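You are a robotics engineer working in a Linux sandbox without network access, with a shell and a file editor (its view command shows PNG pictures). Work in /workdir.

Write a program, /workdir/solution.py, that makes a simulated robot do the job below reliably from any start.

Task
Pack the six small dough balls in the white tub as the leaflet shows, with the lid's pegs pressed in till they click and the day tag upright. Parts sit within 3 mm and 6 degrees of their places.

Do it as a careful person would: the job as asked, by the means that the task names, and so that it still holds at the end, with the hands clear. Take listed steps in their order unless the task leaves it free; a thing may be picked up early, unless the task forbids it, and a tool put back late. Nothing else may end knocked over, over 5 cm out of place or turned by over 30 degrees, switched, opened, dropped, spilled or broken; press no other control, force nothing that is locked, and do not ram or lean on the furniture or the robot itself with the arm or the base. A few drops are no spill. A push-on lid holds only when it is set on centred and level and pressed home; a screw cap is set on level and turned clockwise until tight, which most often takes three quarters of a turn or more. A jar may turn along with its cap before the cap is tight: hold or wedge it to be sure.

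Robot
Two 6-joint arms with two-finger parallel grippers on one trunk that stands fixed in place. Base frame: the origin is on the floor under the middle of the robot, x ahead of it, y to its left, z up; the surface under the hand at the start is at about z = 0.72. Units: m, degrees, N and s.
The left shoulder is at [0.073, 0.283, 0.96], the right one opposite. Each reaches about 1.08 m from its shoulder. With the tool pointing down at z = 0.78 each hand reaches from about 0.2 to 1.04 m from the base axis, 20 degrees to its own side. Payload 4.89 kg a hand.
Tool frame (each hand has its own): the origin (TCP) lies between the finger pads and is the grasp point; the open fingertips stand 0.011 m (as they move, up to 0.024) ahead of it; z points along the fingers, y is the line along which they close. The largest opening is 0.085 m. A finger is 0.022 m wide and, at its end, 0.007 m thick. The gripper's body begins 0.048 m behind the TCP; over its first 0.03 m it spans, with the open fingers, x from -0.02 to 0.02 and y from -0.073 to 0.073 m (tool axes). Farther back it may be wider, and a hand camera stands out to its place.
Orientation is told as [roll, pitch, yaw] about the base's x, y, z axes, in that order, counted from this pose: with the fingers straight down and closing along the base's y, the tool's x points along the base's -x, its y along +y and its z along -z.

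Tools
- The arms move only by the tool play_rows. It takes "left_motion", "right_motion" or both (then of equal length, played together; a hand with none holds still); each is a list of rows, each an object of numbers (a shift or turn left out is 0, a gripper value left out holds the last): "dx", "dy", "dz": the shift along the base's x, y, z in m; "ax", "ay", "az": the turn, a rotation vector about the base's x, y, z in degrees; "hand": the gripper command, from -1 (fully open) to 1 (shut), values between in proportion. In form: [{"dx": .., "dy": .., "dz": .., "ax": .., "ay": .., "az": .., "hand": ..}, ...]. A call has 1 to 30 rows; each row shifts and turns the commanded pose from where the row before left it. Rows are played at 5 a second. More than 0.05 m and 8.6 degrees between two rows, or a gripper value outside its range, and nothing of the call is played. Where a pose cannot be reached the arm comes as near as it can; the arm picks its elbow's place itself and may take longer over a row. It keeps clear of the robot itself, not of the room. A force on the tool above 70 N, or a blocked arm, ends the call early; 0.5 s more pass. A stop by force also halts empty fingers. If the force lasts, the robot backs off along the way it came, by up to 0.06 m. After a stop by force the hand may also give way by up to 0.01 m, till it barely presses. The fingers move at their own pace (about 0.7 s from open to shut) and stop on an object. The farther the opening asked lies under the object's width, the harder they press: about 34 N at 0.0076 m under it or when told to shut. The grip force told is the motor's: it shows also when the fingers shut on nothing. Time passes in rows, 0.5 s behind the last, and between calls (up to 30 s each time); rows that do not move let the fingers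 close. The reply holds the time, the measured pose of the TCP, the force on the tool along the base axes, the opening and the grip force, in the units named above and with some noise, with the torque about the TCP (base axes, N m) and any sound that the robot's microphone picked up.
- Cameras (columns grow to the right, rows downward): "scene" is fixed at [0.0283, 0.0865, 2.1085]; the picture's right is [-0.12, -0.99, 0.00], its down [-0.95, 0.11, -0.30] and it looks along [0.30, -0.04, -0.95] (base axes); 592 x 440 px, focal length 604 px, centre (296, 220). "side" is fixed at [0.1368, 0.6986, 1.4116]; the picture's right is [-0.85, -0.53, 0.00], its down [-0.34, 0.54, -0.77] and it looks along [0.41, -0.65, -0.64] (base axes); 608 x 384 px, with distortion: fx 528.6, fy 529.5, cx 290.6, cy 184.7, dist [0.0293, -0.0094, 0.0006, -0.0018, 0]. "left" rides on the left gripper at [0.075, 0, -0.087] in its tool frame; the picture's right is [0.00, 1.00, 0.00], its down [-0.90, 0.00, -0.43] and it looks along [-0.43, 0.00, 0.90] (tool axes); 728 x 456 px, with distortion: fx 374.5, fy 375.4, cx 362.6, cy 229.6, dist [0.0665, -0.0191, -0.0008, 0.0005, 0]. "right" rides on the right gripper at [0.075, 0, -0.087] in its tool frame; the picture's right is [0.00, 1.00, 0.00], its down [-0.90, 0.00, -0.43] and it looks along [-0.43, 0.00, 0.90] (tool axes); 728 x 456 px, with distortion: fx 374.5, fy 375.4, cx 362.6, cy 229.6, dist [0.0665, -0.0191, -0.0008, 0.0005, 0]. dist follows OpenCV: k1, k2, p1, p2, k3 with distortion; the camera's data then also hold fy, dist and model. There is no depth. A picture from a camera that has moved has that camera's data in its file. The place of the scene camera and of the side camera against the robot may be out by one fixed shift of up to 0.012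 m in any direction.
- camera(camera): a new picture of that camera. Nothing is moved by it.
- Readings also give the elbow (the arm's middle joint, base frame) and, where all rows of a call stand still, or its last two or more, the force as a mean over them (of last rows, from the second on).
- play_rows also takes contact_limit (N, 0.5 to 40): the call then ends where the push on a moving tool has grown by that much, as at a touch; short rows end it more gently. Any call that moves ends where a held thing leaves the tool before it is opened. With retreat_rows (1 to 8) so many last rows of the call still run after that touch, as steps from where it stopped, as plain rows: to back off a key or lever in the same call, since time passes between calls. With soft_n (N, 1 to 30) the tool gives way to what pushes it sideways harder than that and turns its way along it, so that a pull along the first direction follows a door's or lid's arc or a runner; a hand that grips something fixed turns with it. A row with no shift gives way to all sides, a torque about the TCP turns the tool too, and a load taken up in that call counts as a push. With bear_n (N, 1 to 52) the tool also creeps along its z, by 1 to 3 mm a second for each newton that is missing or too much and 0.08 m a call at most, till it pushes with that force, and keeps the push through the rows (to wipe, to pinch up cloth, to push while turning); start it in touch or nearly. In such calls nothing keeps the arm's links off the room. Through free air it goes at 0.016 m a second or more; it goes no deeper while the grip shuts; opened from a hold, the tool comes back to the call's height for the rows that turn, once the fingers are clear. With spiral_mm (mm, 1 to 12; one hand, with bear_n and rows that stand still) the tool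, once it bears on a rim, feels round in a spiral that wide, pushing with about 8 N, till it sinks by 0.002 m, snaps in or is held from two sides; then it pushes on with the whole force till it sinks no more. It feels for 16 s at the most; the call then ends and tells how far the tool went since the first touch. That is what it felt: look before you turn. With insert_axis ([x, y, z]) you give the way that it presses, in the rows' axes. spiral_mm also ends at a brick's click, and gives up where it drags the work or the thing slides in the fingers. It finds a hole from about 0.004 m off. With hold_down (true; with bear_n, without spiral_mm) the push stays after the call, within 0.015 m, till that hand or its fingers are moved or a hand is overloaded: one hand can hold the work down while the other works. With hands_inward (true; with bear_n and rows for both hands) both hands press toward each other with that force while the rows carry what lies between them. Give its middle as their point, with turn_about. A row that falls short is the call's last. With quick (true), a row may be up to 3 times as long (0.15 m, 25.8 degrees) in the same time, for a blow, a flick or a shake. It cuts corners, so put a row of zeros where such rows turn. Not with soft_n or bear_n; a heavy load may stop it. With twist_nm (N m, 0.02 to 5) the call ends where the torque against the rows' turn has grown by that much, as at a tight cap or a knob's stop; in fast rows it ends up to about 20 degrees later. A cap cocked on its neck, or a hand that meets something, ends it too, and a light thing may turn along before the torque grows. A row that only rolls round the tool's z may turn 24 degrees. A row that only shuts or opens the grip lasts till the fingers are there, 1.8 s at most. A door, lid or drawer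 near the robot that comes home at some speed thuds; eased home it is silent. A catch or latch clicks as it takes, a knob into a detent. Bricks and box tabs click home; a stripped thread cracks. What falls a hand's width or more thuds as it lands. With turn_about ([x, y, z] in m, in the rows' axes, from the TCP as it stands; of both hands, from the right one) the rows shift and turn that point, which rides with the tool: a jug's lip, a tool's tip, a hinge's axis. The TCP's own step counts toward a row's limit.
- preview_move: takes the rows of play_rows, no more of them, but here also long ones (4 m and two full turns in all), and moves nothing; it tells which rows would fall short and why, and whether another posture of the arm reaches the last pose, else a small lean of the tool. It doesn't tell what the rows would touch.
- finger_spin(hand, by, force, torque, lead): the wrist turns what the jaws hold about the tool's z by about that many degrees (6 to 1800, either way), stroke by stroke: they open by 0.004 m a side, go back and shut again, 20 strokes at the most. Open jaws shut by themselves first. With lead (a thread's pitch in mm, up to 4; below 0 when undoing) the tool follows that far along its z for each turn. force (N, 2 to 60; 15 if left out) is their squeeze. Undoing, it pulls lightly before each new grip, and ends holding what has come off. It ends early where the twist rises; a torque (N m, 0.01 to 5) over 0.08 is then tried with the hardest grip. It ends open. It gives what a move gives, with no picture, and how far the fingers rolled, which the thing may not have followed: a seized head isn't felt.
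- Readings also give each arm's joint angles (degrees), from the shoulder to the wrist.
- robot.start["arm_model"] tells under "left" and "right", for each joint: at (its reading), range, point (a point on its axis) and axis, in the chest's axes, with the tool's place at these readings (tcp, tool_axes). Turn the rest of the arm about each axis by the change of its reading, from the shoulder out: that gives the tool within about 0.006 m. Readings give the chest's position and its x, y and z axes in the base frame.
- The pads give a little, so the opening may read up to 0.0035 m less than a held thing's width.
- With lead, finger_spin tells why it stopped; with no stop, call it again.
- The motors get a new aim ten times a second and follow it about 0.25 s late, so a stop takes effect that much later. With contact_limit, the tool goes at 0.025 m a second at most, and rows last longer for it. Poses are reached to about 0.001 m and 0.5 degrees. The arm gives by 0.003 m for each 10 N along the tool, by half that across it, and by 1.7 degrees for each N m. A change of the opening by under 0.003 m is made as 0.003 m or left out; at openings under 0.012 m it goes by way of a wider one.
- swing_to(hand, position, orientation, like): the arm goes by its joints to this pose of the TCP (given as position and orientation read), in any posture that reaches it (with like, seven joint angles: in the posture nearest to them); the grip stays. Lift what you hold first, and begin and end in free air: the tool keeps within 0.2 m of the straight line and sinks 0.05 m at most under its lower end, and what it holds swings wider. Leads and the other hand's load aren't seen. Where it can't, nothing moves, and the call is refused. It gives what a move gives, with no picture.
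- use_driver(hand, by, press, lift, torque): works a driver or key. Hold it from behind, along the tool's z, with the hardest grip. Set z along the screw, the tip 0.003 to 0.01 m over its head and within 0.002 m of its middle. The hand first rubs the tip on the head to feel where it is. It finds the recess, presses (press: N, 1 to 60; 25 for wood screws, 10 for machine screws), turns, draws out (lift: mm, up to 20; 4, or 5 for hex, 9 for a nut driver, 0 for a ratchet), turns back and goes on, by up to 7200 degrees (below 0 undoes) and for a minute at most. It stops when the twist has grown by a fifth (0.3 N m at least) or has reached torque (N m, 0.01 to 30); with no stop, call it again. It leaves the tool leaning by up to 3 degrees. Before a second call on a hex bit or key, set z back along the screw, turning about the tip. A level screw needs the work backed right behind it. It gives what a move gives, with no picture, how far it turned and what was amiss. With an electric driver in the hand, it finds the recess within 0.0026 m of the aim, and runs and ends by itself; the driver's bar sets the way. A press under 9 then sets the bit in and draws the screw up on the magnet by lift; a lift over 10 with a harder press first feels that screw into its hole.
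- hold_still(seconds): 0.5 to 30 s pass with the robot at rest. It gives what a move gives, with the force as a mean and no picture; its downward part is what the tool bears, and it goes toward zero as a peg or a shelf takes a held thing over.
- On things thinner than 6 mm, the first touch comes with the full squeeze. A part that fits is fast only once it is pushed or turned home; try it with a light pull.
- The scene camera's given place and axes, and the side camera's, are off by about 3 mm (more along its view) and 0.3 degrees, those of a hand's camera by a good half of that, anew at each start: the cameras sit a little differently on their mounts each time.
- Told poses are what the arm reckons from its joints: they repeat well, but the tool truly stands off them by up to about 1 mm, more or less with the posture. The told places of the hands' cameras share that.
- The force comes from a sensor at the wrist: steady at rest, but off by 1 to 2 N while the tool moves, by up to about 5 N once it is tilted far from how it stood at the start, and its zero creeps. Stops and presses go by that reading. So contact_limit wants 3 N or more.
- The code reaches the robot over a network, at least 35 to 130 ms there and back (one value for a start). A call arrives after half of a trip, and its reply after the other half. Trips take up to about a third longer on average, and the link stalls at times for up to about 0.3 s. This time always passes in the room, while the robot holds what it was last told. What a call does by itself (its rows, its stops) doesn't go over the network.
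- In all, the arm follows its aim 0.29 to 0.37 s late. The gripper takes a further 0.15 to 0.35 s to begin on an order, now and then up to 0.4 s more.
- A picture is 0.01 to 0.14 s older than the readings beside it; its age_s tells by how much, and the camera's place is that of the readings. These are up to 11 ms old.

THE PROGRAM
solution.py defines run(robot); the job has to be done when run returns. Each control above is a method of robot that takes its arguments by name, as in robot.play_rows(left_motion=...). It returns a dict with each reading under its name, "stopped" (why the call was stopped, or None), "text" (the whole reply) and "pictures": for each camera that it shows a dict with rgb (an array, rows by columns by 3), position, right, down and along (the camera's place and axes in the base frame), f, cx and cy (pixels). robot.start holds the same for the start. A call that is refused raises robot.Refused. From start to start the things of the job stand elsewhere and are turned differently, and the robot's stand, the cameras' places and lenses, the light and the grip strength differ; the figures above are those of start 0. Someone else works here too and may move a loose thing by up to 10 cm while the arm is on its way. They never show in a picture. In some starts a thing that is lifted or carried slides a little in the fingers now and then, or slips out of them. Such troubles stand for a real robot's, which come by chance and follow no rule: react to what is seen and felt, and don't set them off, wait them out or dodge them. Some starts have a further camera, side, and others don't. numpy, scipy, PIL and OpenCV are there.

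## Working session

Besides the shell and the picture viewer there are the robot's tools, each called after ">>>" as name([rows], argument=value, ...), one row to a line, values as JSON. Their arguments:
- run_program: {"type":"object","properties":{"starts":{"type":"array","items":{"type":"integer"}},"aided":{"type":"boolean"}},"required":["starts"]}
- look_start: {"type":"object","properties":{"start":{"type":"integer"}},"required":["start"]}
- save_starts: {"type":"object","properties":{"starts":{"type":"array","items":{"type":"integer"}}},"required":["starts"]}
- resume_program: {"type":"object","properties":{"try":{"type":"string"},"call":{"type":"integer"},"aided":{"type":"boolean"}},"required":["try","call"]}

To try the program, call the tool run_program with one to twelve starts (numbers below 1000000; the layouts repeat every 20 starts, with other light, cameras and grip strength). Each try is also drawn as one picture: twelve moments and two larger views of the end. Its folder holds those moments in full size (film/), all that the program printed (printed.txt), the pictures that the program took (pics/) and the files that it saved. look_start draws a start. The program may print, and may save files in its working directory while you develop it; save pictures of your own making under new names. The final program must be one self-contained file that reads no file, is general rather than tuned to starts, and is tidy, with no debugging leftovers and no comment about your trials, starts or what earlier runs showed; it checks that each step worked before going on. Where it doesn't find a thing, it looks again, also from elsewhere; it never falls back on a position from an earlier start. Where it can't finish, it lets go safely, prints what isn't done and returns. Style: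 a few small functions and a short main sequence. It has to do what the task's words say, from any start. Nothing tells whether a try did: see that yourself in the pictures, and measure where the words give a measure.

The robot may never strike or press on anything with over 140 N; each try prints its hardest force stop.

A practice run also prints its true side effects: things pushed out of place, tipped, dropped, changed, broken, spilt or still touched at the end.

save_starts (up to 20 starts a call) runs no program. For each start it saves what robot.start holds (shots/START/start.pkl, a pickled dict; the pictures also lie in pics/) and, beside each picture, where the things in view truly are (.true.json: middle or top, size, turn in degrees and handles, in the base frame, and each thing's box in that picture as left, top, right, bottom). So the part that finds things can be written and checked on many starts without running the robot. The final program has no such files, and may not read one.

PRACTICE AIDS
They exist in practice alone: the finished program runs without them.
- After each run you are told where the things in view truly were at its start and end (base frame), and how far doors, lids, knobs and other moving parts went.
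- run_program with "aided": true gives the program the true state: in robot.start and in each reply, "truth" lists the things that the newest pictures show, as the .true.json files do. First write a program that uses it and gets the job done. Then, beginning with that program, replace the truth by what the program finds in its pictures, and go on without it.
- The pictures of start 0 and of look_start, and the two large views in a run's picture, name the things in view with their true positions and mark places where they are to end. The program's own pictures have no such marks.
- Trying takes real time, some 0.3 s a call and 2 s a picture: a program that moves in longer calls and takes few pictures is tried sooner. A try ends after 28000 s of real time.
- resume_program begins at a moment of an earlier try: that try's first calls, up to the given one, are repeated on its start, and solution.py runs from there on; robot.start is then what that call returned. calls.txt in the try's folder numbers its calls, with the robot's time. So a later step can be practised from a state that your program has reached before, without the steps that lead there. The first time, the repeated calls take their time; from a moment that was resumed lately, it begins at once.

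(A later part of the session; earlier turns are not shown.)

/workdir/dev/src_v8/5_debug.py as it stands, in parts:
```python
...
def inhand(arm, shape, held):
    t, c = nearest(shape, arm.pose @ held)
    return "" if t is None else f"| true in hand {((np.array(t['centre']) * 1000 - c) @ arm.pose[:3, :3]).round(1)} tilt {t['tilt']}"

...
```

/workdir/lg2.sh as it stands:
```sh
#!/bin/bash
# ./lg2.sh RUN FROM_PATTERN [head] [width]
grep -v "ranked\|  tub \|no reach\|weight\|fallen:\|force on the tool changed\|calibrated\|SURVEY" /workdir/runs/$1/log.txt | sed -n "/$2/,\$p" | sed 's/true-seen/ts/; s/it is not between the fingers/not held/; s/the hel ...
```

>>> run_program(starts=[224,226,227,229,230,231], aided=true)

```text
start 224: the program ran to its end; ended at 1409 s after 879 calls; force stops 0; side effects: none; picture: runs/036_start224/film.png
truly, at the start (base frame, m): white dough tub middle [0.439, 0.0, 0.746], turned -89.0 degrees; long divider middle [0.314, -0.042, 0.743], turned -90.0 degrees; short divider middle [0.279, -0.041, 0.743], turned -90.0 degrees; short divider middle [0.243, -0.041, 0.743], turned -90.0 degrees; small dough ball middle [0.301, 0.323, 0.741], turned 86.0 degrees; small dough ball middle [0.295, 0.243, 0.741], turned 136.0 degrees; small dough ball middle [0.38, 0.317, 0.741], turned -174.0 degrees; small dough ball middle [0.375, 0.238, 0.741], turned -124.0 degrees; small dough ball middle [0.46, 0.312, 0.741], turned -74.0 degrees; small dough ball middle [0.455, 0.232, 0.741], turned -24.0 degrees; blue tub lid middle [0.478, -0.243, 0.736], turned 0.0 degrees; yellow day tag middle [0.278, -0.28, 0.748], turned -84.0 degrees; red locking peg middle [0.267, -0.183, 0.741], turned 96.0 degrees; red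 locking peg middle [0.272, -0.226, 0.741], turned 96.0 degrees; leaflet middle [0.688, 0.107, 0.841], turned -84.0 degrees; brown takeaway box lid flap middle [0.49, -0.387, 0.721], turned to 0.0 degrees (shut 90.0, open 0.0)
truly, at the end (base frame, m): white dough tub middle [0.438, -0.002, 0.746], turned -88.0 degrees; long divider middle [0.447, -0.002, 0.741], turned -89.0 degrees; short divider middle [0.448, -0.038, 0.741], turned -178.0 degrees; short divider middle [0.446, 0.034, 0.741], turned -178.0 degrees; small dough ball middle [0.409, 0.07, 0.741], turned 88.0 degrees; small dough ball middle [0.482, 0.071, 0.741], turned 108.0 degrees; small dough ball middle [0.41, -0.002, 0.741], turned 140.0 degrees; small dough ball middle [0.412, -0.074, 0.741], turned -152.0 degrees; small dough ball middle [0.485, -0.002, 0.741], turned 51.0 degrees; small dough ball middle [0.487, -0.072, 0.741], turned -104.0 degrees; blue tub lid middle [0.447, -0.002, 0.781], turned 92.0 degrees; yellow day tag middle [0.278, -0.28, 0.748], turned -84.0 degrees; red locking peg middle [0.267, -0.183, 0.741], turned 96.0 degrees; red locking peg middle [0.272, -0.226, 0.741], turned 96.0 degrees; brown takeaway box back wall middle [0.49, -0.588, 0.721], turned to -0.0 degrees (shut 90.0, open 0.0); brown takeaway box left back ear middle [0.367, -0.589, 0.721], turned to 0.0 degrees (shut 90.0, open 0.0)
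truly, parts that move: brown takeaway box lid flap turns from 90 (shut) to 0 (open) degrees: 0 at the start, 0 to 0 on the way, 0 at the end; brown takeaway box back wall turns from 90 (shut) to 0 (open) degrees: -0 at the start, -0 to -0 on the way, -0 at the end; brown takeaway box left back ear turns from 90 (shut) to 0 (open) degrees: 0 at the start, 0 to 0 on the way, 0 at the end; brown takeaway box lid turns from 90 (shut) to 0 (open) degrees: 0 at the start, 0 to 0 on the way, 0 at the end
dough ball: it is not between the fingers; looking again
dough ball: it is not between the fingers; looking again
dough ball: it is not between the fingers; looking again
The tub is packed.

start 226: the program ran to its end; ended at 1573 s after 960 calls; force stops 0; side effects: none; picture: runs/036_start226/film.png
truly, at the start (base frame, m): white dough tub middle [0.623, -0.054, 0.746], turned -86.0 degrees; long divider middle [0.469, -0.077, 0.743], turned -81.0 degrees; short divider middle [0.433, -0.083, 0.743], turned -81.0 degrees; short divider middle [0.398, -0.088, 0.743], turned -81.0 degrees; small dough ball middle [0.498, 0.272, 0.741], turned 86.0 degrees; small dough ball middle [0.492, 0.193, 0.741], turned 136.0 degrees; small dough ball middle [0.578, 0.267, 0.741], turned -174.0 degrees; small dough ball middle [0.572, 0.187, 0.741], turned -124.0 degrees; small dough ball middle [0.657, 0.261, 0.741], turned -74.0 degrees; small dough ball middle [0.652, 0.182, 0.741], turned -24.0 degrees; blue tub lid middle [0.587, -0.295, 0.736], turned 2.0 degrees; yellow day tag middle [0.393, -0.327, 0.748], turned -88.0 degrees; red locking peg middle [0.389, -0.23, 0.741], turned 92.0 degrees; red locking peg middle [0.391, -0.273, 0.741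], turned 92.0 degrees; oiled steel tray middle [0.575, 0.227, 0.724], turned -94.0 degrees; brown takeaway box lid flap middle [0.64, -0.437, 0.721], turned to 0.0 degrees (shut 90.0, open 0.0)
truly, at the end (base frame, m): white dough tub middle [0.622, -0.054, 0.746], turned -86.0 degrees; long divider middle [0.631, -0.054, 0.741], turned -86.0 degrees; short divider middle [0.634, -0.09, 0.741], turned -176.0 degrees; short divider middle [0.628, -0.018, 0.741], turned -176.0 degrees; small dough ball middle [0.588, 0.014, 0.741], turned 66.0 degrees; small dough ball middle [0.663, 0.021, 0.741], turned 111.0 degrees; small dough ball middle [0.593, -0.057, 0.741], turned 146.0 degrees; small dough ball middle [0.6, -0.128, 0.741], turned -149.0 degrees; small dough ball middle [0.667, -0.051, 0.741], turned -115.0 degrees; small dough ball middle [0.673, -0.122, 0.741], turned 6.0 degrees; blue tub lid middle [0.631, -0.054, 0.781], turned 94.0 degrees; yellow day tag middle [0.393, -0.327, 0.748], turned -88.0 degrees; red locking peg middle [0.389, -0.23, 0.741], turned 92.0 degrees; red locking peg middle [0.391, -0.273, 0.741], turned 92.0 degrees; brown takeaway box left back ear middle [0.517, -0.639, 0.721], turned to 0.0 degrees (shut 90.0, open 0.0); brown takeaway box left lid wing middle [0.528, -0.532, 0.721], turned to 0.0 degrees (shut 90.0, open 0.0)
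truly, parts that move: brown takeaway box lid flap turns from 90 (shut) to 0 (open) degrees: 0 at the start, 0 to 0 on the way, 0 at the end; brown takeaway box left back ear turns from 90 (shut) to 0 (open) degrees: 0 at the start, 0 to 0 on the way, 0 at the end; brown takeaway box left lid wing turns from 90 (shut) to 0 (open) degrees: 0 at the start, 0 to 0 on the way, 0 at the end; brown takeaway box lid turns from 90 (shut) to 0 (open) degrees: 0 at the start, 0 to 0 on the way, 0 at the end
dough ball: it is not between the fingers; looking again
dough ball: it is not between the fingers; looking again
dough ball: it is not between the fingers; looking again
The tub is packed.

start 227: the program ran to its end; ended at 2936 s after 1679 calls; force stops 0; side effects: db ball3 was dropped, not set down; db ball1 was dropped, not set down; picture: runs/036_start227/film.png
truly, at the start (base frame, m): white dough tub middle [0.606, -0.145, 0.746], turned -99.0 degrees; long divider middle [0.446, -0.129, 0.743], turned -92.0 degrees; short divider middle [0.41, -0.128, 0.743], turned -92.0 degrees; short divider middle [0.374, -0.127, 0.743], turned -92.0 degrees; small dough ball middle [0.519, 0.186, 0.741], turned 78.0 degrees; small dough ball middle [0.502, 0.108, 0.741], turned 128.0 degrees; small dough ball middle [0.597, 0.169, 0.741], turned 178.0 degrees; small dough ball middle [0.58, 0.091, 0.741], turned -132.0 degrees; small dough ball middle [0.675, 0.153, 0.741], turned -82.0 degrees; small dough ball middle [0.659, 0.075, 0.741], turned -32.0 degrees; blue tub lid middle [0.595, -0.39, 0.736], turned 0.0 degrees; yellow day tag middle [0.4, -0.404, 0.748], turned -88.0 degrees; red locking peg middle [0.397, -0.308, 0.741], turned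 92.0 degrees; red locking peg middle [0.398, -0.351, 0.741], turned 92.0 degrees; brown takeaway box lid flap middle [0.64, -0.537, 0.721], turned to 0.0 degrees (shut 90.0, open 0.0); oiled steel tray middle [0.589, 0.13, 0.724], turned -102.0 degrees
truly, at the end (base frame, m): white dough tub middle [0.603, -0.146, 0.746], turned -99.0 degrees; long divider middle [0.612, -0.148, 0.741], turned -99.0 degrees; short divider middle [0.606, -0.184, 0.741], turned 171.0 degrees; short divider middle [0.618, -0.112, 0.741], turned 171.0 degrees; small dough ball middle [0.587, -0.071, 0.741], turned 39.0 degrees; small dough ball middle [0.563, -0.211, 0.741], turned -171.0 degrees; small dough ball middle [0.661, -0.083, 0.741], turned 139.0 degrees; small dough ball middle [0.576, -0.142, 0.741], turned -80.0 degrees; small dough ball middle [0.637, -0.225, 0.741], turned -122.0 degrees; small dough ball middle [0.648, -0.154, 0.741], turned -71.0 degrees; blue tub lid middle [0.595, -0.39, 0.736], turned 0.0 degrees; yellow day tag middle [0.4, -0.404, 0.748], turned -88.0 degrees; red locking peg middle [0.397, -0.308, 0.741], turned 92.0 degrees; red locking peg middle [0.398, -0.351, 0.741], turned 92.0 degrees; brown takeaway box left lid wing middle [0.528, -0.632, 0.721], turned to 0.0 degrees (shut 90.0, open 0.0); brown takeaway box left back ear middle [0.517, -0.739, 0.721], turned to 0.0 degrees (shut 90.0, open 0.0)
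truly, parts that move: brown takeaway box lid flap turns from 90 (shut) to 0 (open) degrees: 0 at the start, 0 to 0 on the way, 0 at the end; brown takeaway box left lid wing turns from 90 (shut) to 0 (open) degrees: 0 at the start, 0 to 0 on the way, 0 at the end; brown takeaway box left back ear turns from 90 (shut) to 0 (open) degrees: 0 at the start, 0 to 0 on the way, 0 at the end
dough ball: it is not between the fingers; looking again
dough ball: it is not between the fingers; looking again
dough ball: it is not between the fingers; looking again
dough ball: the other hand has missed it; looking again
dough ball: it is not between the fingers; looking again
dough ball: it is not between the fingers; looking again
Stopped: the dough ball doesn't get to its place. Not in place: dough ball, dough ball, dough ball, dough ball, dough ball, lid

start 229: the program ran to its end; ended at 1536 s after 957 calls; force stops 0; side effects: none; picture: runs/036_start229/film.png
truly, at the start (base frame, m): white dough tub middle [0.446, -0.13, 0.746], turned -86.0 degrees; long divider middle [0.317, -0.134, 0.743], turned -86.0 degrees; short divider middle [0.281, -0.136, 0.743], turned -86.0 degrees; short divider middle [0.245, -0.139, 0.743], turned -86.0 degrees; small dough ball middle [0.305, 0.174, 0.741], turned 104.0 degrees; small dough ball middle [0.325, 0.096, 0.741], turned 154.0 degrees; small dough ball middle [0.383, 0.193, 0.741], turned -156.0 degrees; small dough ball middle [0.402, 0.115, 0.741], turned -106.0 degrees; small dough ball middle [0.461, 0.212, 0.741], turned -56.0 degrees; small dough ball middle [0.48, 0.134, 0.741], turned -6.0 degrees; blue tub lid middle [0.447, -0.386, 0.736], turned -2.0 degrees; yellow day tag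 middle [0.238, -0.379, 0.748], turned -96.0 degrees; red locking peg middle [0.248, -0.282, 0.741], turned 84.0 degrees; red locking peg middle [0.243, -0.325, 0.741], turned 84.0 degrees; oiled steel tray middle [0.393, 0.154, 0.724], turned -76.0 degrees; leaflet middle [0.731, -0.13, 0.841], turned -85.0 degrees
truly, at the end (base frame, m): white dough tub middle [0.443, -0.131, 0.746], turned -85.0 degrees; long divider middle [0.453, -0.131, 0.741], turned -85.0 degrees; short divider middle [0.456, -0.166, 0.741], turned -175.0 degrees; short divider middle [0.449, -0.094, 0.741], turned -175.0 degrees; small dough ball middle [0.482, -0.056, 0.741], turned 95.0 degrees; small dough ball middle [0.422, -0.207, 0.741], turned 145.0 degrees; small dough ball middle [0.489, -0.128, 0.741], turned -100.0 degrees; small dough ball middle [0.496, -0.199, 0.741], turned -115.0 degrees; small dough ball middle [0.409, -0.063, 0.741], turned -82.0 degrees; small dough ball middle [0.416, -0.134, 0.741], turned -104.0 degrees; blue tub lid middle [0.452, -0.13, 0.781], turned 95.0 degrees; yellow day tag middle [0.238, -0.379, 0.748], turned -96.0 degrees; red locking peg middle [0.248, -0.282, 0.741], turned 84.0 degrees; red locking peg middle [0.243, -0.325, 0.741], turned 84.0 degrees; red seal ring middle [0.495, 0.575, 0.724], turned 90.0 degrees; brown takeaway box left lid wing middle [0.378, -0.632, 0.721], turned to 0.0 degrees (shut 90.0, open 0.0)
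truly, parts that move: brown takeaway box left lid wing turns from 90 (shut) to 0 (open) degrees: 0 at the start, 0 to 0 on the way, 0 at the end; brown takeaway box lid turns from 90 (shut) to 0 (open) degrees: 0 at the start, 0 to 0 on the way, 0 at the end; brown takeaway box lid flap turns from 90 (shut) to 0 (open) degrees: 0 at the start, 0 to 0 on the way, 0 at the end
dough ball: it is not between the fingers; looking again
dough ball: it is not between the fingers; looking again
dough ball: the other hand can't get at it; looking again
dough ball: it is not where it was; looking again
dough ball: it is not between the fingers; looking again
The tub is packed.

start 230: the program ran to its end; ended at 1388 s after 838 calls; force stops 0; side effects: none; picture: runs/036_start230/film.png
truly, at the start (base frame, m): white dough tub middle [0.45, 0.014, 0.746], turned -90.0 degrees; long divider middle [0.321, 0.037, 0.743], turned -81.0 degrees; short divider middle [0.285, 0.031, 0.743], turned -81.0 degrees; short divider middle [0.25, 0.025, 0.743], turned -81.0 degrees; small dough ball middle [0.36, 0.368, 0.741], turned 72.0 degrees; small dough ball middle [0.335, 0.292, 0.741], turned 122.0 degrees; small dough ball middle [0.436, 0.343, 0.741], turned 172.0 degrees; small dough ball middle [0.411, 0.267, 0.741], turned -138.0 degrees; small dough ball middle [0.512, 0.319, 0.741], turned -88.0 degrees; small dough ball middle [0.487, 0.243, 0.741], turned -38.0 degrees; blue tub lid middle [0.44, -0.223, 0.736], turned 0.0 degrees; yellow day tag middle [0.237, -0.236, 0.748], turned -87.0 degrees; red locking peg middle [0.233, -0.139, 0.741], turned 93.0 degrees; red locking peg middle [0.235, -0.182, 0.741], turned 93.0 degrees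; leaflet middle [0.739, 0.011, 0.841], turned -94.0 degrees; oiled steel tray middle [0.424, 0.305, 0.724], turned -108.0 degrees
truly, at the end (base frame, m): white dough tub middle [0.449, 0.012, 0.746], turned -90.0 degrees; long divider middle [0.458, 0.012, 0.741], turned -90.0 degrees; short divider middle [0.458, -0.024, 0.741], turned 180.0 degrees; short divider middle [0.458, 0.048, 0.741], turned 180.0 degrees; small dough ball middle [0.422, 0.084, 0.741], turned 12.0 degrees; small dough ball middle [0.421, 0.012, 0.741], turned 77.0 degrees; small dough ball middle [0.495, -0.06, 0.741], turned 149.0 degrees; small dough ball middle [0.495, 0.011, 0.741], turned 89.0 degrees; small dough ball middle [0.496, 0.084, 0.741], turned -100.0 degrees; small dough ball middle [0.421, -0.059, 0.741], turned -83.0 degrees; blue tub lid middle [0.459, 0.012, 0.781], turned 90.0 degrees; yellow day tag middle [0.237, -0.236, 0.748], turned -87.0 degrees; red locking peg middle [0.233, -0.139, 0.741], turned 93.0 degrees; red locking peg middle [0.235, -0.182, 0.741], turned 93.0 degrees; brown takeaway box back wall middle [0.49, -0.588, 0.721], turned to -0.0 degrees (shut 90.0, open 0.0); brown takeaway box left back ear middle [0.367, -0.589, 0.721], turned to 0.0 degrees (shut 90.0, open 0.0)
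truly, parts that move: brown takeaway box back wall turns from 90 (shut) to 0 (open) degrees: -0 at the start, -0 to -0 on the way, -0 at the end; brown takeaway box left back ear turns from 90 (shut) to 0 (open) degrees: 0 at the start, 0 to 0 on the way, 0 at the end; brown takeaway box lid flap turns from 90 (shut) to 0 (open) degrees: 0 at the start, 0 to 0 on the way, 0 at the end; brown takeaway box left lid wing turns from 90 (shut) to 0 (open) degrees: 0 at the start, 0 to 0 on the way, 0 at the end
dough ball: it is not between the fingers; looking again
dough ball: it is not where it was; looking again
dough ball: it is not between the fingers; looking again
dough ball: it is not between the fingers; looking again
The tub is packed.

start 231: the program ran to its end; ended at 1223 s after 726 calls; force stops 0; side effects: none; picture: runs/036_start231/film.png
truly, at the start (base frame, m): white dough tub middle [0.751, -0.047, 0.746], turned -87.0 degrees; long divider middle [0.619, -0.111, 0.743], turned -95.0 degrees; short divider middle [0.583, -0.108, 0.743], turned -95.0 degrees; short divider middle [0.547, -0.104, 0.743], turned -95.0 degrees; small dough ball middle [0.638, 0.252, 0.741], turned 89.0 degrees; small dough ball middle [0.637, 0.172, 0.741], turned 139.0 degrees; small dough ball middle [0.718, 0.251, 0.741], turned -171.0 degrees; small dough ball middle [0.717, 0.171, 0.741], turned -121.0 degrees; small dough ball middle [0.798, 0.251, 0.741], turned -71.0 degrees; small dough ball middle [0.797, 0.171, 0.741], turned -21.0 degrees; blue tub lid middle [0.741, -0.342, 0.736], turned 2.0 degrees; yellow day tag middle [0.538, -0.367, 0.748], turned -106.0 degrees; red locking peg middle [0.565, -0.274, 0.741], turned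 74.0 degrees; red locking peg middle [0.553, -0.315, 0.741], turned 74.0 degrees; peg holder middle [0.549, -0.327, 0.729], turned -106.0 degrees; brown takeaway box lid flap middle [0.79, -0.487, 0.721], turned to 0.0 degrees (shut 90.0, open 0.0)
truly, at the end (base frame, m): white dough tub middle [0.748, -0.049, 0.746], turned -87.0 degrees; long divider middle [0.757, -0.05, 0.741], turned -87.0 degrees; short divider middle [0.76, -0.085, 0.741], turned -177.0 degrees; short divider middle [0.755, -0.013, 0.741], turned -177.0 degrees; small dough ball middle [0.799, -0.12, 0.741], turned 48.0 degrees; small dough ball middle [0.79, 0.025, 0.741], turned 146.0 degrees; small dough ball middle [0.724, -0.122, 0.741], turned 63.0 degrees; small dough ball middle [0.795, -0.047, 0.741], turned -149.0 degrees; small dough ball middle [0.716, 0.02, 0.741], turned -117.0 degrees; small dough ball middle [0.72, -0.051, 0.741], turned -47.0 degrees; blue tub lid middle [0.758, -0.049, 0.781], turned 93.0 degrees; yellow day tag middle [0.538, -0.367, 0.748], turned -106.0 degrees; red locking peg middle [0.565, -0.274, 0.741], turned 74.0 degrees; red locking peg middle [0.553, -0.315, 0.741], turned 74.0 degrees; brown takeaway box left lid wing middle [0.678, -0.582, 0.721], turned to 0.0 degrees (shut 90.0, open 0.0); brown takeaway box left back ear middle [0.667, -0.689, 0.721], turned to 0.0 degrees (shut 90.0, open 0.0)
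truly, parts that move: brown takeaway box lid flap turns from 90 (shut) to 0 (open) degrees: 0 at the start, 0 to 0 on the way, 0 at the end; brown takeaway box left lid wing turns from 90 (shut) to 0 (open) degrees: 0 at the start, 0 to 0 on the way, 0 at the end; brown takeaway box left back ear turns from 90 (shut) to 0 (open) degrees: 0 at the start, 0 to 0 on the way, 0 at the end
dough ball: it is not between the fingers; looking again
dough ball: it is not between the fingers; looking again
dough ball: it is not between the fingers; looking again
The tub is packed.
```

```bash
cd /workdir; grep -H "SAG" runs/036*/log.txt | sed 's/runs.036_start//; s/.log.txt://; s/| true in hand//' | awk '{printf "%s  ", $0; if (NR%2==0) print ""}'; echo; for s in 224 226 227 229 230 231; do echo $s $(grep "inspect dough" runs/036_start$s/log.txt | tail -6 | sed 's/.*tilt//'); done
```

```text
224  SAG [0.69, 0.0, 0.25]  [-0.4  0.2 -0.6] tilt 0  224  SAG [0.81, 0.0, 0.23]  [ 0.5 -0.5 -0.2] tilt 1  
224  SAG [0.24, 0.16, 0.45]  [-0.2 -0.4  0.6] tilt 0  224  SAG [0.72, 0.87, 1.04]  [ 0.3  0.2 -1.6] tilt 180  
224  SAG [0.53, 0.13, 0.21]  [ 0.2  0.2 -0.8] tilt 0  224  SAG [0.62, 0.27, 0.58]  [ 0.1 -0.1 -0.6] tilt 0  
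224  SAG [0.15, 0.34, 0.38]  [ 0.7  0.2 -0.8] tilt 1  226  SAG [1.17, 0.06, 0.17]  [ 0.2 -0.3  0.1] tilt 0  
226  SAG [1.05, 0.19, 0.3]  [-0.6 -0.3  0.1] tilt 1  226  SAG [0.77, 0.12, 0.12]  [ 0.3 -0.2  0. ] tilt 0  
226  SAG [0.61, 0.01, 2.88]  [-0.8  0.1 -1.1] tilt 0  226  SAG [0.57, 0.07, 0.15]  [ 0.4  0.1 -0.3] tilt 0  
226  SAG [1.41, 0.99, 2.53]  [-0.3 -0.3 -2.9] tilt 179  226  SAG [0.83, 1.17, 1.08]  [-0.5 -0.3 -3.5] tilt 171  
227  SAG [1.59, 0.86, 1.22]  [ 0.4 -0.4 -3.1] tilt 171  227  SAG [0.38, 1.04, 0.87]  [ 0.4  0.4 -1.8] tilt 168  
227  SAG [1.3, 1.7, 1.27]  [ 1.5  1.  -3.2] tilt 169  227  SAG [0.76, 0.09, 0.41]  [-0.3  0.3 -0.4] tilt 0  
227  SAG [1.87, 1.01, 0.58]  [-0.2  0.2 -1.3] tilt 180  227  SAG [1.14, 0.99, 0.96]  [-0.3 -0.3 -1.5] tilt 173  
227  SAG [1.87, 0.05, 0.41]  [ 0.3  0.5 -0.1] tilt 0  227  SAG [5.51, 0.12, 0.35]  [ 0.4  0.  -0. ] tilt 0  
227  SAG [0.51, 0.0, 0.12]  [-0.3  0.1  1.4] tilt 0  227  SAG [0.05, 0.21, 0.31]  [ 0.1 -0.4  1. ] tilt 0  
227  SAG [1.4, 0.05, 0.12]  [0.6 0.1 0. ] tilt 11  227  SAG [1.28, 0.06, 0.02]  [-0.2  0.1  0.5] tilt 0  
227  SAG [1.46, 0.2, 0.4]  [-0.4  0.2 -0.3] tilt 11  227  SAG [0.25, 0.08, 0.27]  [-1.9  0.2  2.6] tilt 0  
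229  SAG [0.19, 0.18, 0.23]  [-0.7  0.3 -0.3] tilt 0  229  SAG [0.36, 0.1, 0.11]  [-0.4  0.3  0.2] tilt 1  
229  SAG [1.0, 0.95, 1.1]  [-0.5  1.3 -0.3] tilt 179  229  SAG [0.98, 0.72, 0.93]  [-0.9  0.5 -0.1] tilt 179  
229  SAG [1.34, 1.03, 1.42]  [-0.5  0.5 -2.3] tilt 172  229  SAG [0.28, 0.07, 0.41]  [-0.2  0.5  0. ] tilt 1  
229  SAG [0.01, 0.03, 0.38]  [0.1 1.3 0.1] tilt 0  230  SAG [0.11, 0.02, 0.55]  [-0.5  0.4 -0.6] tilt 0  
230  SAG [0.17, 0.07, 0.0]  [-0.6  0.2 -0.9] tilt 0  230  SAG [1.25, 0.77, 1.19]  [-0.4 -0.5 -2.9] tilt 180  
230  SAG [0.12, 0.0, 0.08]  [-0.4  0.3  0.1] tilt 0  230  SAG [0.72, 0.28, 0.29]  [0.5 0.2 0.4] tilt 1  
230  SAG [0.29, 0.06, 0.22]  [-0.3 -0.3 -0.3] tilt 1  231  SAG [1.28, 0.18, 0.4]  [ 0.4  0.  -0.1] tilt 0  
231  SAG [0.64, 0.3, 0.33]  [ 0.9 -0.7 -0.7] tilt 0  231  SAG [1.0, 0.19, 0.34]  [ 1.3 -0.7 -0.3] tilt 0  
231  SAG [0.86, 0.04, 0.33]  [ 0.9 -0.  -0.6] tilt 0  231  SAG [0.95, 0.0, 0.35]  [ 0.5 -0.4 -0.3] tilt 0  

224 0 0 0 0 0 0
226 0 0 0 0 0 0
227 0 0 0 0 0 0
229 0 0 0 0 0 0
230 0 0 0 0 0 0
231 0 180 0 0 0 0
```

```bash
cd /workdir && ./lg2.sh 036_start227 "PRACTICE DROP" 400 150 | grep -v "felt\|last look\|coax\|options" | head -150
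```

```text
PRACTICE DROP dough ball | since grasp 8.9 s 395 mm
FAILED not held [564 -213 825 -54 0 0] 381.9 | since grasp 8.9 s 395 mm
  inspect dough ball [583.5 -129.2 731.4 -121.3 20.7 -21.9] FREE 0.98 | ts [ 0.   1.2 -2.1] tilt 144
  SITS? [-6.8  9.9  5.1] 29.8
    ! left row 3 (left hand): SLIP [] [575.3 -142.3 764.6 35.8 0 -0.1] [0.1 0.2 0.3] 45.3
  inspect dough ball [571 -137.2 731.3 -154.1 3.2 -28.2] FREE 0.99 | ts [ 0.2  1.8 -2.3] tilt 144
  SITS? [ 2.5 -0.8  5.3] 28.3
    ! left row 3 (left hand): SLIP [] [574.9 -141.2 765.6 -54.5 -0.2 -0.5] [ 0.5 -0.3  0.2] 45.3
  inspect dough ball [572.3 -135.8 730.8 -11.8 18.3 22.4] FREE 0.93 | ts [-0.8  1.2 -1.7] tilt 144
  SITS? [0.9 0.7 4.7] 28.6
  gripped 45 44.0 3.6 [ 0.3 -0.2  2.6]
  inspect dough ball [669.5 149.6 730.9 90.3 17.2 23.2] FREE 0.93 | ts [-1.2 -0.2 -1.8] tilt 144
    ! left row 3 (left hand): SLIP [] [680.9 157.8 759.4 1.8 24.5 -15.3] [-0.9 -0.9  0. ] 45.6
  gripped 45 45.6 1.7 [-1.1 -1.3 -0.1]
  SAG [1.59, 0.86, 1.22] | true in hand [ 0.4 -0.4 -3.1] tilt 171
  inspect dough ball [672.9 151.1 727.2 -94.9 -0.2 -5.4] FREE 0.94 | ts [ 0.5 -0.  -3.1] tilt 180
    ! left row 3 (left hand): SLIP [] [666 157 756.3 -29.7 -40.2 -3.4] [ 1.9  1.3 -0.9] 45.9
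  gripped 45 45.9 2.0 [ 2.2  1.1 -0.7]
  in hand 3.7 [ 2.   0.  -0.8] -4.6 0.67 | true in hand [-0.6  0.1 -2.1] tilt 73
    ! right row 3 (right hand): the held thing left the tool; the comma [] [552.7 -15.5 884.3 -0.1 -1 72.2] [0.  1.2 1.6] 47.7
    ! right row 2 (left hand): SLIP [] [552.9 -16 884.5 -0.2 -1 72.2] [0.7 2.  1.9] 43.1
    ! left row 3 (right hand): the held thing left the tool; the comma ['heard: thud'] [553.2 15.3 887.4 87.1 67.5 -3.2] [ 0.3 -0.9 -0.6] 53.9
FAILED not held [593 -148 944 0 0 0] 721.5 | since grasp 487.6 s 2878 mm
  inspect dough ball [559.5 45.5 724.8 177.9 0.9 -25.9] FREE 0.7 | ts [-1.   2.  -1.1] tilt 143
    ! left row 3 (left hand): SLIP [] [557.3 33.3 753.3 -94 26.1 -0.3] [ 0.1 -1.1  1. ] 45.6
  gripped 45 45.6 1.7 [-0.1 -1.2  1.4]
  SAG [0.38, 1.04, 0.87] | true in hand [ 0.4  0.4 -1.8] tilt 168
    depth [-0.3  0.4  1.5] False
  inspect dough ball [565.2 -208.4 724 -99.2 0 0] level 0.7 | ts [-1.2 -0.6  0. ] tilt 180
  SITS? [-5.2  1.1  0. ] 0.0
    ! left row 3 (left hand): SLIP [] [563.3 -213 767.1 -54.2 -0.1 0.2] [ 0.4 -0.2 -0.2] 43.1
    ! left row 3 (left hand): SLIP [] [563.8 -212.8 766.2 35.7 -0.2 0.3] [0.4 0.3 0.2] 44.3
  inspect dough ball [562.5 -213.2 726 179.9 -7.9 1.4] FREE 0.75 | ts [-0.8  0.8 -1.8] tilt 180
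  SITS? [-1.1  1.3  1.8] 8.1
    ! left row 3 (left hand): SLIP [] [563.4 -214 756.5 35.7 0.4 -0.1] [-0.2 -0.4 -0.2] 45.9
  gripped 45 45.9 1.2 [ 0.  -0.3  0.1]
  inspect dough ball [671.5 151.2 727.2 -90.7 -2.9 -10.3] FREE 0.65 | ts [-0.5  0.  -2.9] tilt 180
  gripped 45 44.0 2.0 [ 0.1 -1.5  1.9]
  SAG [1.3, 1.7, 1.27] | true in hand [ 1.5  1.  -3.2] tilt 169
  inspect dough ball [678.2 156 724.7 0 0 0] level 0.51 | ts [-2.2  0.  -0.7] tilt 180
  gripped 45 44.3 1.4 [-1.3 -3.   2.8]
  in hand 4.3 [-2.4 -0.   1. ] 3.9 0.7 | true in hand [ 1.2 -0.5 -0.7] tilt 68
    ! right row 3 (right hand): the held thing left the tool; the comma [] [552.3 -12.1 882.3 -0.5 -1.1 71.7] [-0.7  1.6  1.5] 50.5
    ! right row 3 (right hand): the held thing left the tool; the comma [] [552.2 -12.4 882.3 -0.5 -1.1 71.8] [0.4 2.4 2.9] 46.5
    depth [-0.2  0.3 -0.6] False
  inspect dough ball [564.3 -215.2 722.3 -178.7 -2.6 3.2] FREE 0.74 | ts [-1.1  0.2  1.7] tilt 0
  SITS? [ 0.2  1.9 -1.7] 4.1
STEP dough ball 1099.3
  inspect dough ball [658.8 74.5 724 0 0 0] level 0.95 | ts [0.2 0.5 0. ] tilt 0
  gripped 45 45.9 2.8 [0.3 0.  3. ]
  SAG [0.76, 0.09, 0.41] | true in hand [-0.3  0.3 -0.4] tilt 0
    depth [-0.1  0.1 -0.2] False
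  inspect dough ball [648 -154.7 724 -99.2 0 0] level 0.92 | ts [0.  0.7 0. ] tilt 0
  SITS? [0.5 0.  0. ] 0.0
STEP dough ball 1183.0
  inspect dough ball [580.5 91 724 0 0 0] level 0.97 | ts [-0.5 -0.   0. ] tilt 0
  gripped 45 44.0 6.3 [0.4 0.1 2.9]
    ! left  ['heard: thud'] [612.4 -148.4 899.1 -0.1 -0.1 0] [ 1.   0.1 -0.3] 52.4
PRACTICE DROP dough ball | since grasp 8.7 s 320 mm
FAILED not held [612 -148 899 0 0 0] 1217.6 | since grasp 8.7 s 320 mm
  inspect dough ball [575.9 -60.5 729.2 -159.2 0 0] FREE 0.96 | ts [ 1.1  0.5 -3.2] tilt 161
  SITS? [ -8.8 -12.3   5.2] 0.0
    ! left row 3 (left hand): SLIP [] [587.4 -71.3 765.3 -54.5 0.1 0.4] [ 0.8 -0.1  0.2] 45.3
    ! left row 3 (left hand): SLIP [] [587.4 -71.4 764.7 -54.5 0.1 0.4] [ 0.8 -0.5 -0.5] 45.0
  inspect dough ball [589.4 -73 725.6 -87.5 0 0] FREE 0.9 | ts [-0.4  0.  -1.6] tilt 180
  SITS? [1.2 2.9 1.6] 0.0
  inspect dough ball [586.5 -71.7 726.5 -99.2 -3.2 -2.4] FREE 0.91 | ts [-0.3 -0.1 -2.4] tilt 180
  SITS? [-0.4  0.5  2.4] 4.0
    ! left row 3 (left hand): SLIP [] [587.3 -70.7 762.8 -54.5 0.1 -0.2] [0.5 0.  0.2] 48.0
  gripped 45 44.3 5.5 [-0.1  0.2  4. ]
  inspect dough ball [675.9 154.2 724.7 0 0 0] level 0.75 | ts [-0.9 -0.2 -0.7] tilt 180
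    ! left row 3 (left hand): SLIP [] [675.2 154 757.1 -15.1 -0.1 0.1] [ 0.5 -0.3 -0.1] 45.6
  gripped 45 45.9 1.9 [ 0.5 -0.4  0.3]
  SAG [1.87, 1.01, 0.58] | true in hand [-0.2  0.2 -1.3] tilt 180
  inspect dough ball [676.5 152.4 724.7 0 0 0] level 0.73 | ts [-1.5  0.6 -0.7] tilt 180
  gripped 45 44.3 3.6 [-1.3 -3.1  5.8]
  in hand 7.1 [-3.3  0.   2.3] 6.8 0.41 | true in hand [-0.1 -0.2 -0.5] tilt 67
    ! right row 3 (left hand): SLIP [] [552 -11.2 881.1 0.4 -0.7 74.3] [0.8 2.1 1.8] 41.8
    ! right row 2 (right hand): the held thing left the tool; the comma [] [552 -11.3 880.9 0.3 -0.7 74.2] [1.  2.2 1.2] 47.1
FAILED the other hand has missed it [552 18 886 -92 -68 2] 1526.4 | since grasp 35.6 s 270 mm
  inspect dough ball [565.1 80.7 729.6 162 -9.9 -29.9] FREE 0.79 | ts [-0.9  2.1 -1.1] tilt 142
  gripped 45 44.0 4.3 [-0.1 -1.   5. ]
  SAG [1.14, 0.99, 0.96] | true in hand [-0.3 -0.3 -1.5] tilt 173
  inspect dough ball [673.6 151.9 725.9 -0.2 8.4 -3] FREE 0.73 | ts [-1.   0.2 -1.7] tilt 180
    ! left row 3 (left hand): SLIP [] [669.4 149.2 756.3 19.5 -36.2 0.2] [ 1.8  0.5 -0.5] 45.6
  gripped 45 45.9 2.4 [ 1.7  0.7 -0.4]
  in hand 5.9 [-0.6 -0.   2.2] -9.0 0.69 | true in hand [-2.8 -0.4  0.6] tilt 76
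    ! right row 3 (right hand): the held thing left the tool; the comma [] [549.5 -14.7 884.3 -0.1 -0.7 76.5] [-0.5  1.2  1. ] 45.0
    ! right row 3 (right hand): the held thing left the tool; the comma [] [549.8 -14.8 884.3 -0.1 -0.7 76.4] [0.1 0.8 1. ] 48.0
    depth [ 0.3 -0.2 -0.9] False
  inspect dough ball [575.9 -142.9 724 -99.3 0 0] level 0.7 | ts [0.1 0.9 0. ] tilt 0
  SITS? [ 0.1  1.1 -0. ] 0.0
STEP dough ball 1721.7
  inspect dough ball [597.2 169.1 724 0 0 0] level 0.91 | ts [-0.2 -0.1  0. ] tilt 0
  gripped 45 43.7 4.7 [ 0.  -0.4  3.6]
  SAG [1.87, 0.05, 0.41] | true in hand [ 0.3  0.5 -0.1] tilt 0
    depth [ 0.9 -0.2  0. ] False
  inspect dough ball [660.8 -83.1 724 -99.2 0 0] level 0.87 | ts [0.2 0.1 0. ] tilt 0
  SITS? [-0.2  1.1  0. ] 0.0
STEP dough ball 1803.7
  inspect dough ball [518.8 185.9 724 0 0 0] level 0.95 | ts [0.2 0.1 0. ] tilt 0
    ! left row 3 (left hand): SLIP [] [519.1 185.8 756.3 -15 0.3 -0.4] [ 0.1 -0.8  0. ] 45.9
  gripped 45 45.9 1.0 [ 0.3 -0.8  0.2]
PRACTICE DROP dough ball | since grasp 7.7 s 202 mm
FAILED not held [553 64 868 -9 0 0] 1839.9 | since grasp 7.7 s 202 mm
  inspect dough ball [524.9 167 724 0 0 0] level 0.73 | ts [0.1 0.  0. ] tilt 0
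  gripped 45 44.0 3.6 [ 0.3 -0.7  3.2]
  SAG [5.51, 0.12, 0.35] | true in hand [ 0.4  0.  -0. ] tilt 0
    depth [ 0.2 -0.3  0.2] False
  inspect dough ball [587 -71.8 724 -99.2 0 0] level 0.8 | ts [0.  0.8 0. ] tilt 0
  SITS? [0.4 0.4 0. ] 0.0
  inspect dough ball [637.2 -225.1 724 -99.3 0 0] level 0.72 | ts [-0.2  0.1  0. ] tilt 0
  SITS? [-0.1  0.6  0. ] 0.0
  inspect dough ball [573.8 -212.8 727.5 -80.6 -1.3 42.9] FREE 0.73 | ts [1.7 0.4 1.1] tilt 0
  SITS? [ 1.3 -1.1 -1.1] 42.9
    ! left row 3 (left hand): SLIP [] [563.3 -213.3 760.9 36.1 0 0] [-0.2 -0.2  0.7] 45.9
  gripped 45 44.0 2.6 [ 0.4 -0.2  3. ]
  inspect dough ball [675.9 152.8 721.1 91.4 0 0] FREE 0.66 | ts [-0.9  0.2  2.9] tilt 0
  gripped 45 45.3 0.9 [ 0.5 -0.2  1.4]
FAILED not held [676 152 774 -15 0 0] 2044.5 | since grasp 1.5 s 19 mm
  inspect dough ball [676.6 155 722 1 0 0] FREE 0.64 | ts [-1.6 -0.   2. ] tilt 0
  gripped 45 44.3 1.3 [0.3 0.1 1.9]
  SAG [0.51, 0.0, 0.12] | true in hand [-0.3  0.1  1.4] tilt 0
    depth [ 0.2 -0.2 -1. ] False
  inspect dough ball [563.1 -213.3 723 -177.6 -6.4 3.1] FREE 0.77 | ts [-0.9  0.3  1.1] tilt 0
  SITS? [-1.2  1.1 -1.1] 7.1
  gripped 45 44.0 2.9 [0.3 0.  2.4]
  inspect dough ball [675 152.4 722.8 -0.1 7.7 -4.2] FREE 0.71 | ts [-2.3 -0.6  1.4] tilt 0
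  gripped 45 44.3 1.5 [ 0.7 -0.1  2. ]
  SAG [0.05, 0.21, 0.31] | true in hand [ 0.1 -0.4  1. ] tilt 0
    depth [ 0.2 -0.2 -1. ] False
  inspect dough ball [562.6 -213.3 723.2 175 -7.7 0.9] FREE 0.69 | ts [-0.9  0.3  1. ] tilt 0
  SITS? [-0.   1.5 -1. ] 7.7
  gripped 45 45.3 0.9 [ 0.5 -0.2  2. ]
  inspect dough ball [673.8 152.3 723.6 -90.5 -1.8 -11] FREE 0.63 | ts [-2.   0.2  0.8] tilt 0
    ! left row 3 (left hand): SLIP [] [678.5 152.4 756.1 -6.7 10.8 -2.8] [-0.3 -1.3  1.1] 45.9
  gripped 45 45.9 2.0 [-0.3 -1.3  1.4]
  SAG [1.4, 0.05, 0.12] | true in hand [0.6 0.1 0. ] tilt 11
    depth [ 0.2 -0.6 -0. ] False
  inspect dough ball [563.6 -214.2 722.7 83.5 -2.3 6.8] FREE 0.75 | ts [-1.5  1.1  1.4] tilt 0
  SITS? [ 1.4  2.2 -1.4] 7.2
    ! left row 3 (left hand): SLIP [] [563.2 -213.4 761.5 -54.2 0.4 0.2] [ 0.3 -0.6  0.7] 45.9
  inspect dough ball [562 -212.8 723.5 86.2 -2.7 7.8] FREE 0.71 | ts [-1.2  0.8  0.7] tilt 0
  SITS? [ 0.3  0.8 -0.7] 8.2
    ! left row 3 (left hand): SLIP [] [563.3 -213.7 756.1 -54.4 0 0.1] [ 0.4 -0.5  0.1] 45.6
  gripped 45 45.9 1.3 [ 0.4 -0.6  0.6]
  inspect dough ball [673.3 151.4 723.3 24 9.7 -0.8] FREE 0.61 | ts [-1.9  0.2  1. ] tilt 0
    ! left row 3 (left hand): SLIP [] [674.4 151.7 756.2 -15 -0.1 0.1] [ 0.3 -0.8 -0.1] 45.6
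  gripped 45 45.6 0.9 [ 0.2 -0.7  0. ]
  SAG [1.28, 0.06, 0.02] | true in hand [-0.2  0.1  0.5] tilt 0
```

```bash
cd /workdir && for f in runs/02[4-9]*/log.txt runs/03[0-46]*/log.txt; do awk -v f=$f '/PRACTICE DROP/{p=1;next} /STEP/{st=$2" "$3} /thud/{th="THUD"} /gripped/{th="";p=0} /FAILED/&&/since/&&/between|stopped/{if(!p)print f, st, th, $0; p=0}' $f; done | sed 's/runs\///; s/\/log.txt//; s/FAILED//; s/it is not between the fingers/nh/; s/the \(left\|right\) arm was stopped on its way/st/' | cut -c1-130
```

```text
024_start15 dough ball   nh [566 -35 781 44 0 0] 415.4 | since grasp 1.9 s 19 mm
024_start15 dough ball   st [477 13 882 3 -20 -84] 513.3 | since grasp 10.3 s 180 mm
024_start17 dough ball   st [483 18 879 -2 0 -86] 749.3 | since grasp 9.6 s 126 mm
024_start17 dough ball   st [482 14 899 -2 -6 -89] 823.6 | since grasp 21.1 s 306 mm
024_start17 dough ball   st [482 16 880 -4 -52 -87] 918.8 | since grasp 11.1 s 293 mm
024_start17 dough ball   st [483 16 884 2 32 -88] 988.7 | since grasp 12.0 s 294 mm
024_start17 dough ball   st [483 18 884 2 7 -88] 1058.3 | since grasp 11.0 s 294 mm
024_start17 dough ball   st [484 19 880 -5 84 -91] 1279.2 | since grasp 12.0 s 128 mm
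024_start17 dough ball   nh [504 38 794 -44 -15 0] 2432.9 | since grasp 78.5 s 1384 mm
024_start17 dough ball   nh [505 38 792 -45 0 0] 2554.5 | since grasp 75.6 s 1375 mm
024_start17 dough ball   st [505 38 814 46 0 0] 2641.6 | since grasp 2281.4 s 30047 mm
024_start18 dough ball   st [611 17 881 -1 -22 -86] 485.8 | since grasp 20.2 s 183 mm
024_start18 dough ball   nh [530 203 778 -15 0 0] 561.7 | since grasp 1.8 s 20 mm
024_start18 dough ball   st [611 16 882 -1 -18 -86] 745.6 | since grasp 19.1 s 188 mm
025_start48 dough ball   nh [565 226 775 0 0 0] 452.9 | since grasp 1.9 s 19 mm
025_start49 peg 816.9   nh [255 -282 832 0 30 0] 847.5 | since grasp 4.9 s 64 mm
025_start50 dough ball   nh [487 243 768 0 0 0] 294.7 | since grasp 0.9 s 12 mm
025_start50 dough ball   nh [415 86 825 -25 0 1] 407.2 | since grasp 6.9 s 250 mm
025_start51 dough ball   nh [798 251 777 0 0 0] 553.8 | since grasp 2.3 s 20 mm
025_start53 dough ball   nh [347 225 786 -15 0 0] 549.2 | since grasp 4.3 s 28 mm
025_start59 lid 620.8   nh [630 -13 830 62 0 0] 675.8 | since grasp 7.8 s 242 mm
026_start1 peg 344.7   nh [555 -186 764 18 26 0] 448.1 | since grasp 0.0 s 0 mm
026_start1 peg 344.7   nh [556 -188 767 -57 32 0] 591.5 | since grasp 0.0 s 0 mm
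026_start1 peg 344.7   nh [564 -194 761 -50 45 0] 827.9 | since grasp 0.0 s 0 mm
026_start11 day tag   nh [628 -248 766 -2 45 0] 608.6 | since grasp 0.0 s 0 mm
026_start2 peg 357.1   nh [443 -149 834 7 0 30] 455.8 | since grasp 5.3 s 85 mm
026_start2 peg 357.1   nh [574 -340 761 7 25 0] 500.9 | since grasp 0.0 s 0 mm
026_start2 peg 357.1   nh [568 -335 759 1 -45 0] 547.6 | since grasp 0.0 s 0 mm
026_start2 peg 357.1   nh [566 -333 759 -4 -45 0] 593.6 | since grasp 0.0 s 0 mm
026_start2 peg 357.1   nh [566 -333 759 -11 -45 0] 640.9 | since grasp 0.0 s 0 mm
026_start2 peg 357.1   nh [568 -333 759 -4 -45 0] 687.4 | since grasp 0.0 s 0 mm
026_start2 peg 357.1   nh [569 -333 760 -10 -45 0] 735.2 | since grasp 0.0 s 0 mm
026_start2 peg 357.1   nh [568 -333 759 -9 -45 0] 782.4 | since grasp 0.0 s 0 mm
026_start2 peg 357.1   nh [568 -335 759 -3 -45 0] 829.9 | since grasp 0.0 s 0 mm
026_start2 peg 357.1   nh [569 -334 760 -11 -45 0] 890.8 | since grasp 0.0 s 0 mm
026_start2 peg 357.1   nh [569 -335 759 -7 -45 -1] 938.4 | since grasp 0.0 s 0 mm
026_start2 peg 357.1   nh [571 -335 759 0 -45 0] 985.2 | since grasp 0.0 s 0 mm
026_start2 peg 357.1   nh [571 -331 760 -12 -45 0] 1032.9 | since grasp 0.0 s 0 mm
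026_start3 lid 66.9   nh [559 -118 829 38 0 0] 176.6 | since grasp 7.1 s 171 mm
026_start3 peg 422.1   nh [563 -11 828 -31 -21 5] 552.7 | since grasp 0.0 s 0 mm
026_start5 peg 428.2   nh [596 -57 819 -10 30 0] 552.0 | since grasp 0.0 s 0 mm
026_start5 peg 428.2   nh [594 -60 819 -6 30 0] 595.1 | since grasp 0.0 s 0 mm
026_start5 peg 428.2   nh [590 -58 819 1 27 0] 638.1 | since grasp 0.0 s 0 mm
026_start5 peg 428.2   nh [594 -64 818 -2 39 2] 681.4 | since grasp 0.0 s 0 mm
026_start9 peg 247.2   nh [458 -15 815 -43 45 0] 458.5 | since grasp 0.0 s 0 mm
026_start9 peg 247.2   nh [427 76 766 -58 6 0] 574.6 | since grasp 0.0 s 0 mm
026_start9 peg 247.2   nh [434 70 766 3 22 -6] 620.2 | since grasp 0.0 s 0 mm
026_start9 peg 247.2   nh [426 78 765 -59 3 0] 666.3 | since grasp 0.0 s 0 mm
028_start100 dough ball   nh [368 184 775 -15 0 0] 350.6 | since grasp 1.2 s 17 mm
029_start101 long divider   nh [493 -75 756 99 0 0] 194.8 | since grasp 0.0 s 0 mm
029_start101 long divider   nh [497 -74 756 98 0 0] 266.6 | since grasp 0.0 s 0 mm
029_start101 long divider   nh [500 -74 757 98 0 0] 338.6 | since grasp 0.0 s 0 mm
029_start101 long divider   nh [501 -74 758 98 0 0] 411.0 | since grasp 0.0 s 0 mm
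029_start101 long divider   nh [504 -75 757 98 0 0] 483.4 | since grasp 0.0 s 0 mm
029_start101 long divider   nh [507 -74 758 98 0 0] 555.0 | since grasp 0.0 s 0 mm
029_start101 long divider   nh [510 -75 757 98 0 0] 627.9 | since grasp 0.0 s 0 mm
029_start101 long divider   nh [514 -73 757 98 0 0] 698.8 | since grasp 0.0 s 0 mm
029_start101 long divider   nh [516 -72 757 99 0 0] 770.3 | since grasp 0.0 s 0 mm
029_start101 long divider   nh [519 -72 757 99 0 0] 841.5 | since grasp 0.0 s 0 mm
029_start101 long divider   nh [523 -72 758 100 0 0] 1153.3 | since grasp 0.0 s 0 mm
029_start101 long divider   nh [527 -72 758 99 0 0] 1224.0 | since grasp 0.0 s 0 mm
031_start101 long divider   nh [494 -75 756 99 0 0] 215.4 | since grasp 0.0 s 0 mm
031_start101 long divider   nh [501 -114 757 99 0 0] 296.4 | since grasp 0.0 s 0 mm
031_start101 long divider   nh [494 -50 761 99 0 0] 388.6 | since grasp 0.0 s 0 mm
031_start101 long divider   nh [510 -138 761 99 0 0] 468.8 | since grasp 0.0 s 0 mm
031_start101 long divider   nh [496 -28 760 99 0 0] 558.9 | since grasp 0.0 s 0 mm
031_start101 long divider   nh [506 -73 756 99 0 0] 643.8 | since grasp 0.0 s 0 mm
031_start101 long divider   nh [515 -112 758 99 0 0] 718.6 | since grasp 0.0 s 0 mm
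031_start101 long divider   nh [508 -47 761 100 0 0] 792.5 | since grasp 0.0 s 0 mm
031_start101 long divider   nh [526 -136 760 99 0 0] 862.1 | since grasp 0.0 s 0 mm
031_start101 long divider   nh [511 -27 761 100 0 0] 944.2 | since grasp 0.0 s 0 mm
031_start101 long divider   nh [520 -73 757 100 0 0] 1034.8 | since grasp 0.0 s 0 mm
031_start101 long divider   nh [529 -113 756 99 0 0] 1114.9 | since grasp 0.0 s 0 mm
031_start101 long divider   nh [521 -47 761 99 0 0] 1208.0 | since grasp 0.0 s 0 mm
031_start101 long divider   nh [541 -155 761 99 0 0] 1284.0 | since grasp 0.0 s 0 mm
032_start1 long divider   nh [677 -78 836 84 -4 0] 128.5 | since grasp 7.1 s 233 mm
032_start2 short divider   nh [298 -9 830 94 0 0] 247.4 | since grasp 5.0 s 67 mm
032_start3 long divider   nh [575 10 853 85 -13 -1] 381.2 | since grasp 5.1 s 66 mm
033_start10 peg 489.7   nh [239 -178 862 30 30 0] 531.2 | since grasp 5.8 s 93 mm
033_start12 long divider   nh [356 -10 784 89 0 0] 122.3 | since grasp 1.6 s 21 mm
033_start15 lid 278.3   nh [481 -204 758 -5 0 0] 323.2 | since grasp 0.0 s 0 mm
033_start16 short divider   nh [421 -20 784 91 0 0] 178.6 | since grasp 1.6 s 20 mm
033_start17 peg 638.5   nh [503 127 858 8 0 0] 671.8 | since grasp 8.0 s 421 mm
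033_start17 peg 638.5   nh [469 220 848 -27 0 0] 775.0 | since grasp 5.8 s 96 mm
034_start201 short divider   nh [478 -118 784 99 0 0] 187.0 | since grasp 1.5 s 21 mm
034_start201 dough ball   st [490 176 761 -15 0 0] 657.4 | since grasp 0.6 s 5 mm
034_start201 peg 1010.5   nh [455 -272 845 0 0 0] 1041.7 | since grasp 5.0 s 78 mm
034_start212 short divider   nh [284 11 784 89 0 0] 235.9 | since grasp 1.6 s 21 mm
034_start212 dough ball   nh [335 310 777 0 0 0] 591.0 | since grasp 1.7 s 20 mm
034_start213 dough ball   nh [427 213 775 -15 0 0] 444.7 | since grasp 1.1 s 18 mm
036_start226 dough ball   nh [612 -54 946 0 0 0] 1183.0 | since grasp 948.0 s 16298 mm
036_start227 dough ball THUD  nh [593 -148 944 0 0 0] 721.5 | since grasp 487.6 s 2878 mm
036_start227 dough ball   nh [676 152 774 -15 0 0] 2044.5 | since grasp 1.5 s 19 mm
036_start229 dough ball THUD  nh [434 -132 945 0 0 0] 1093.6 | since grasp 864.3 s 6359 mm
```

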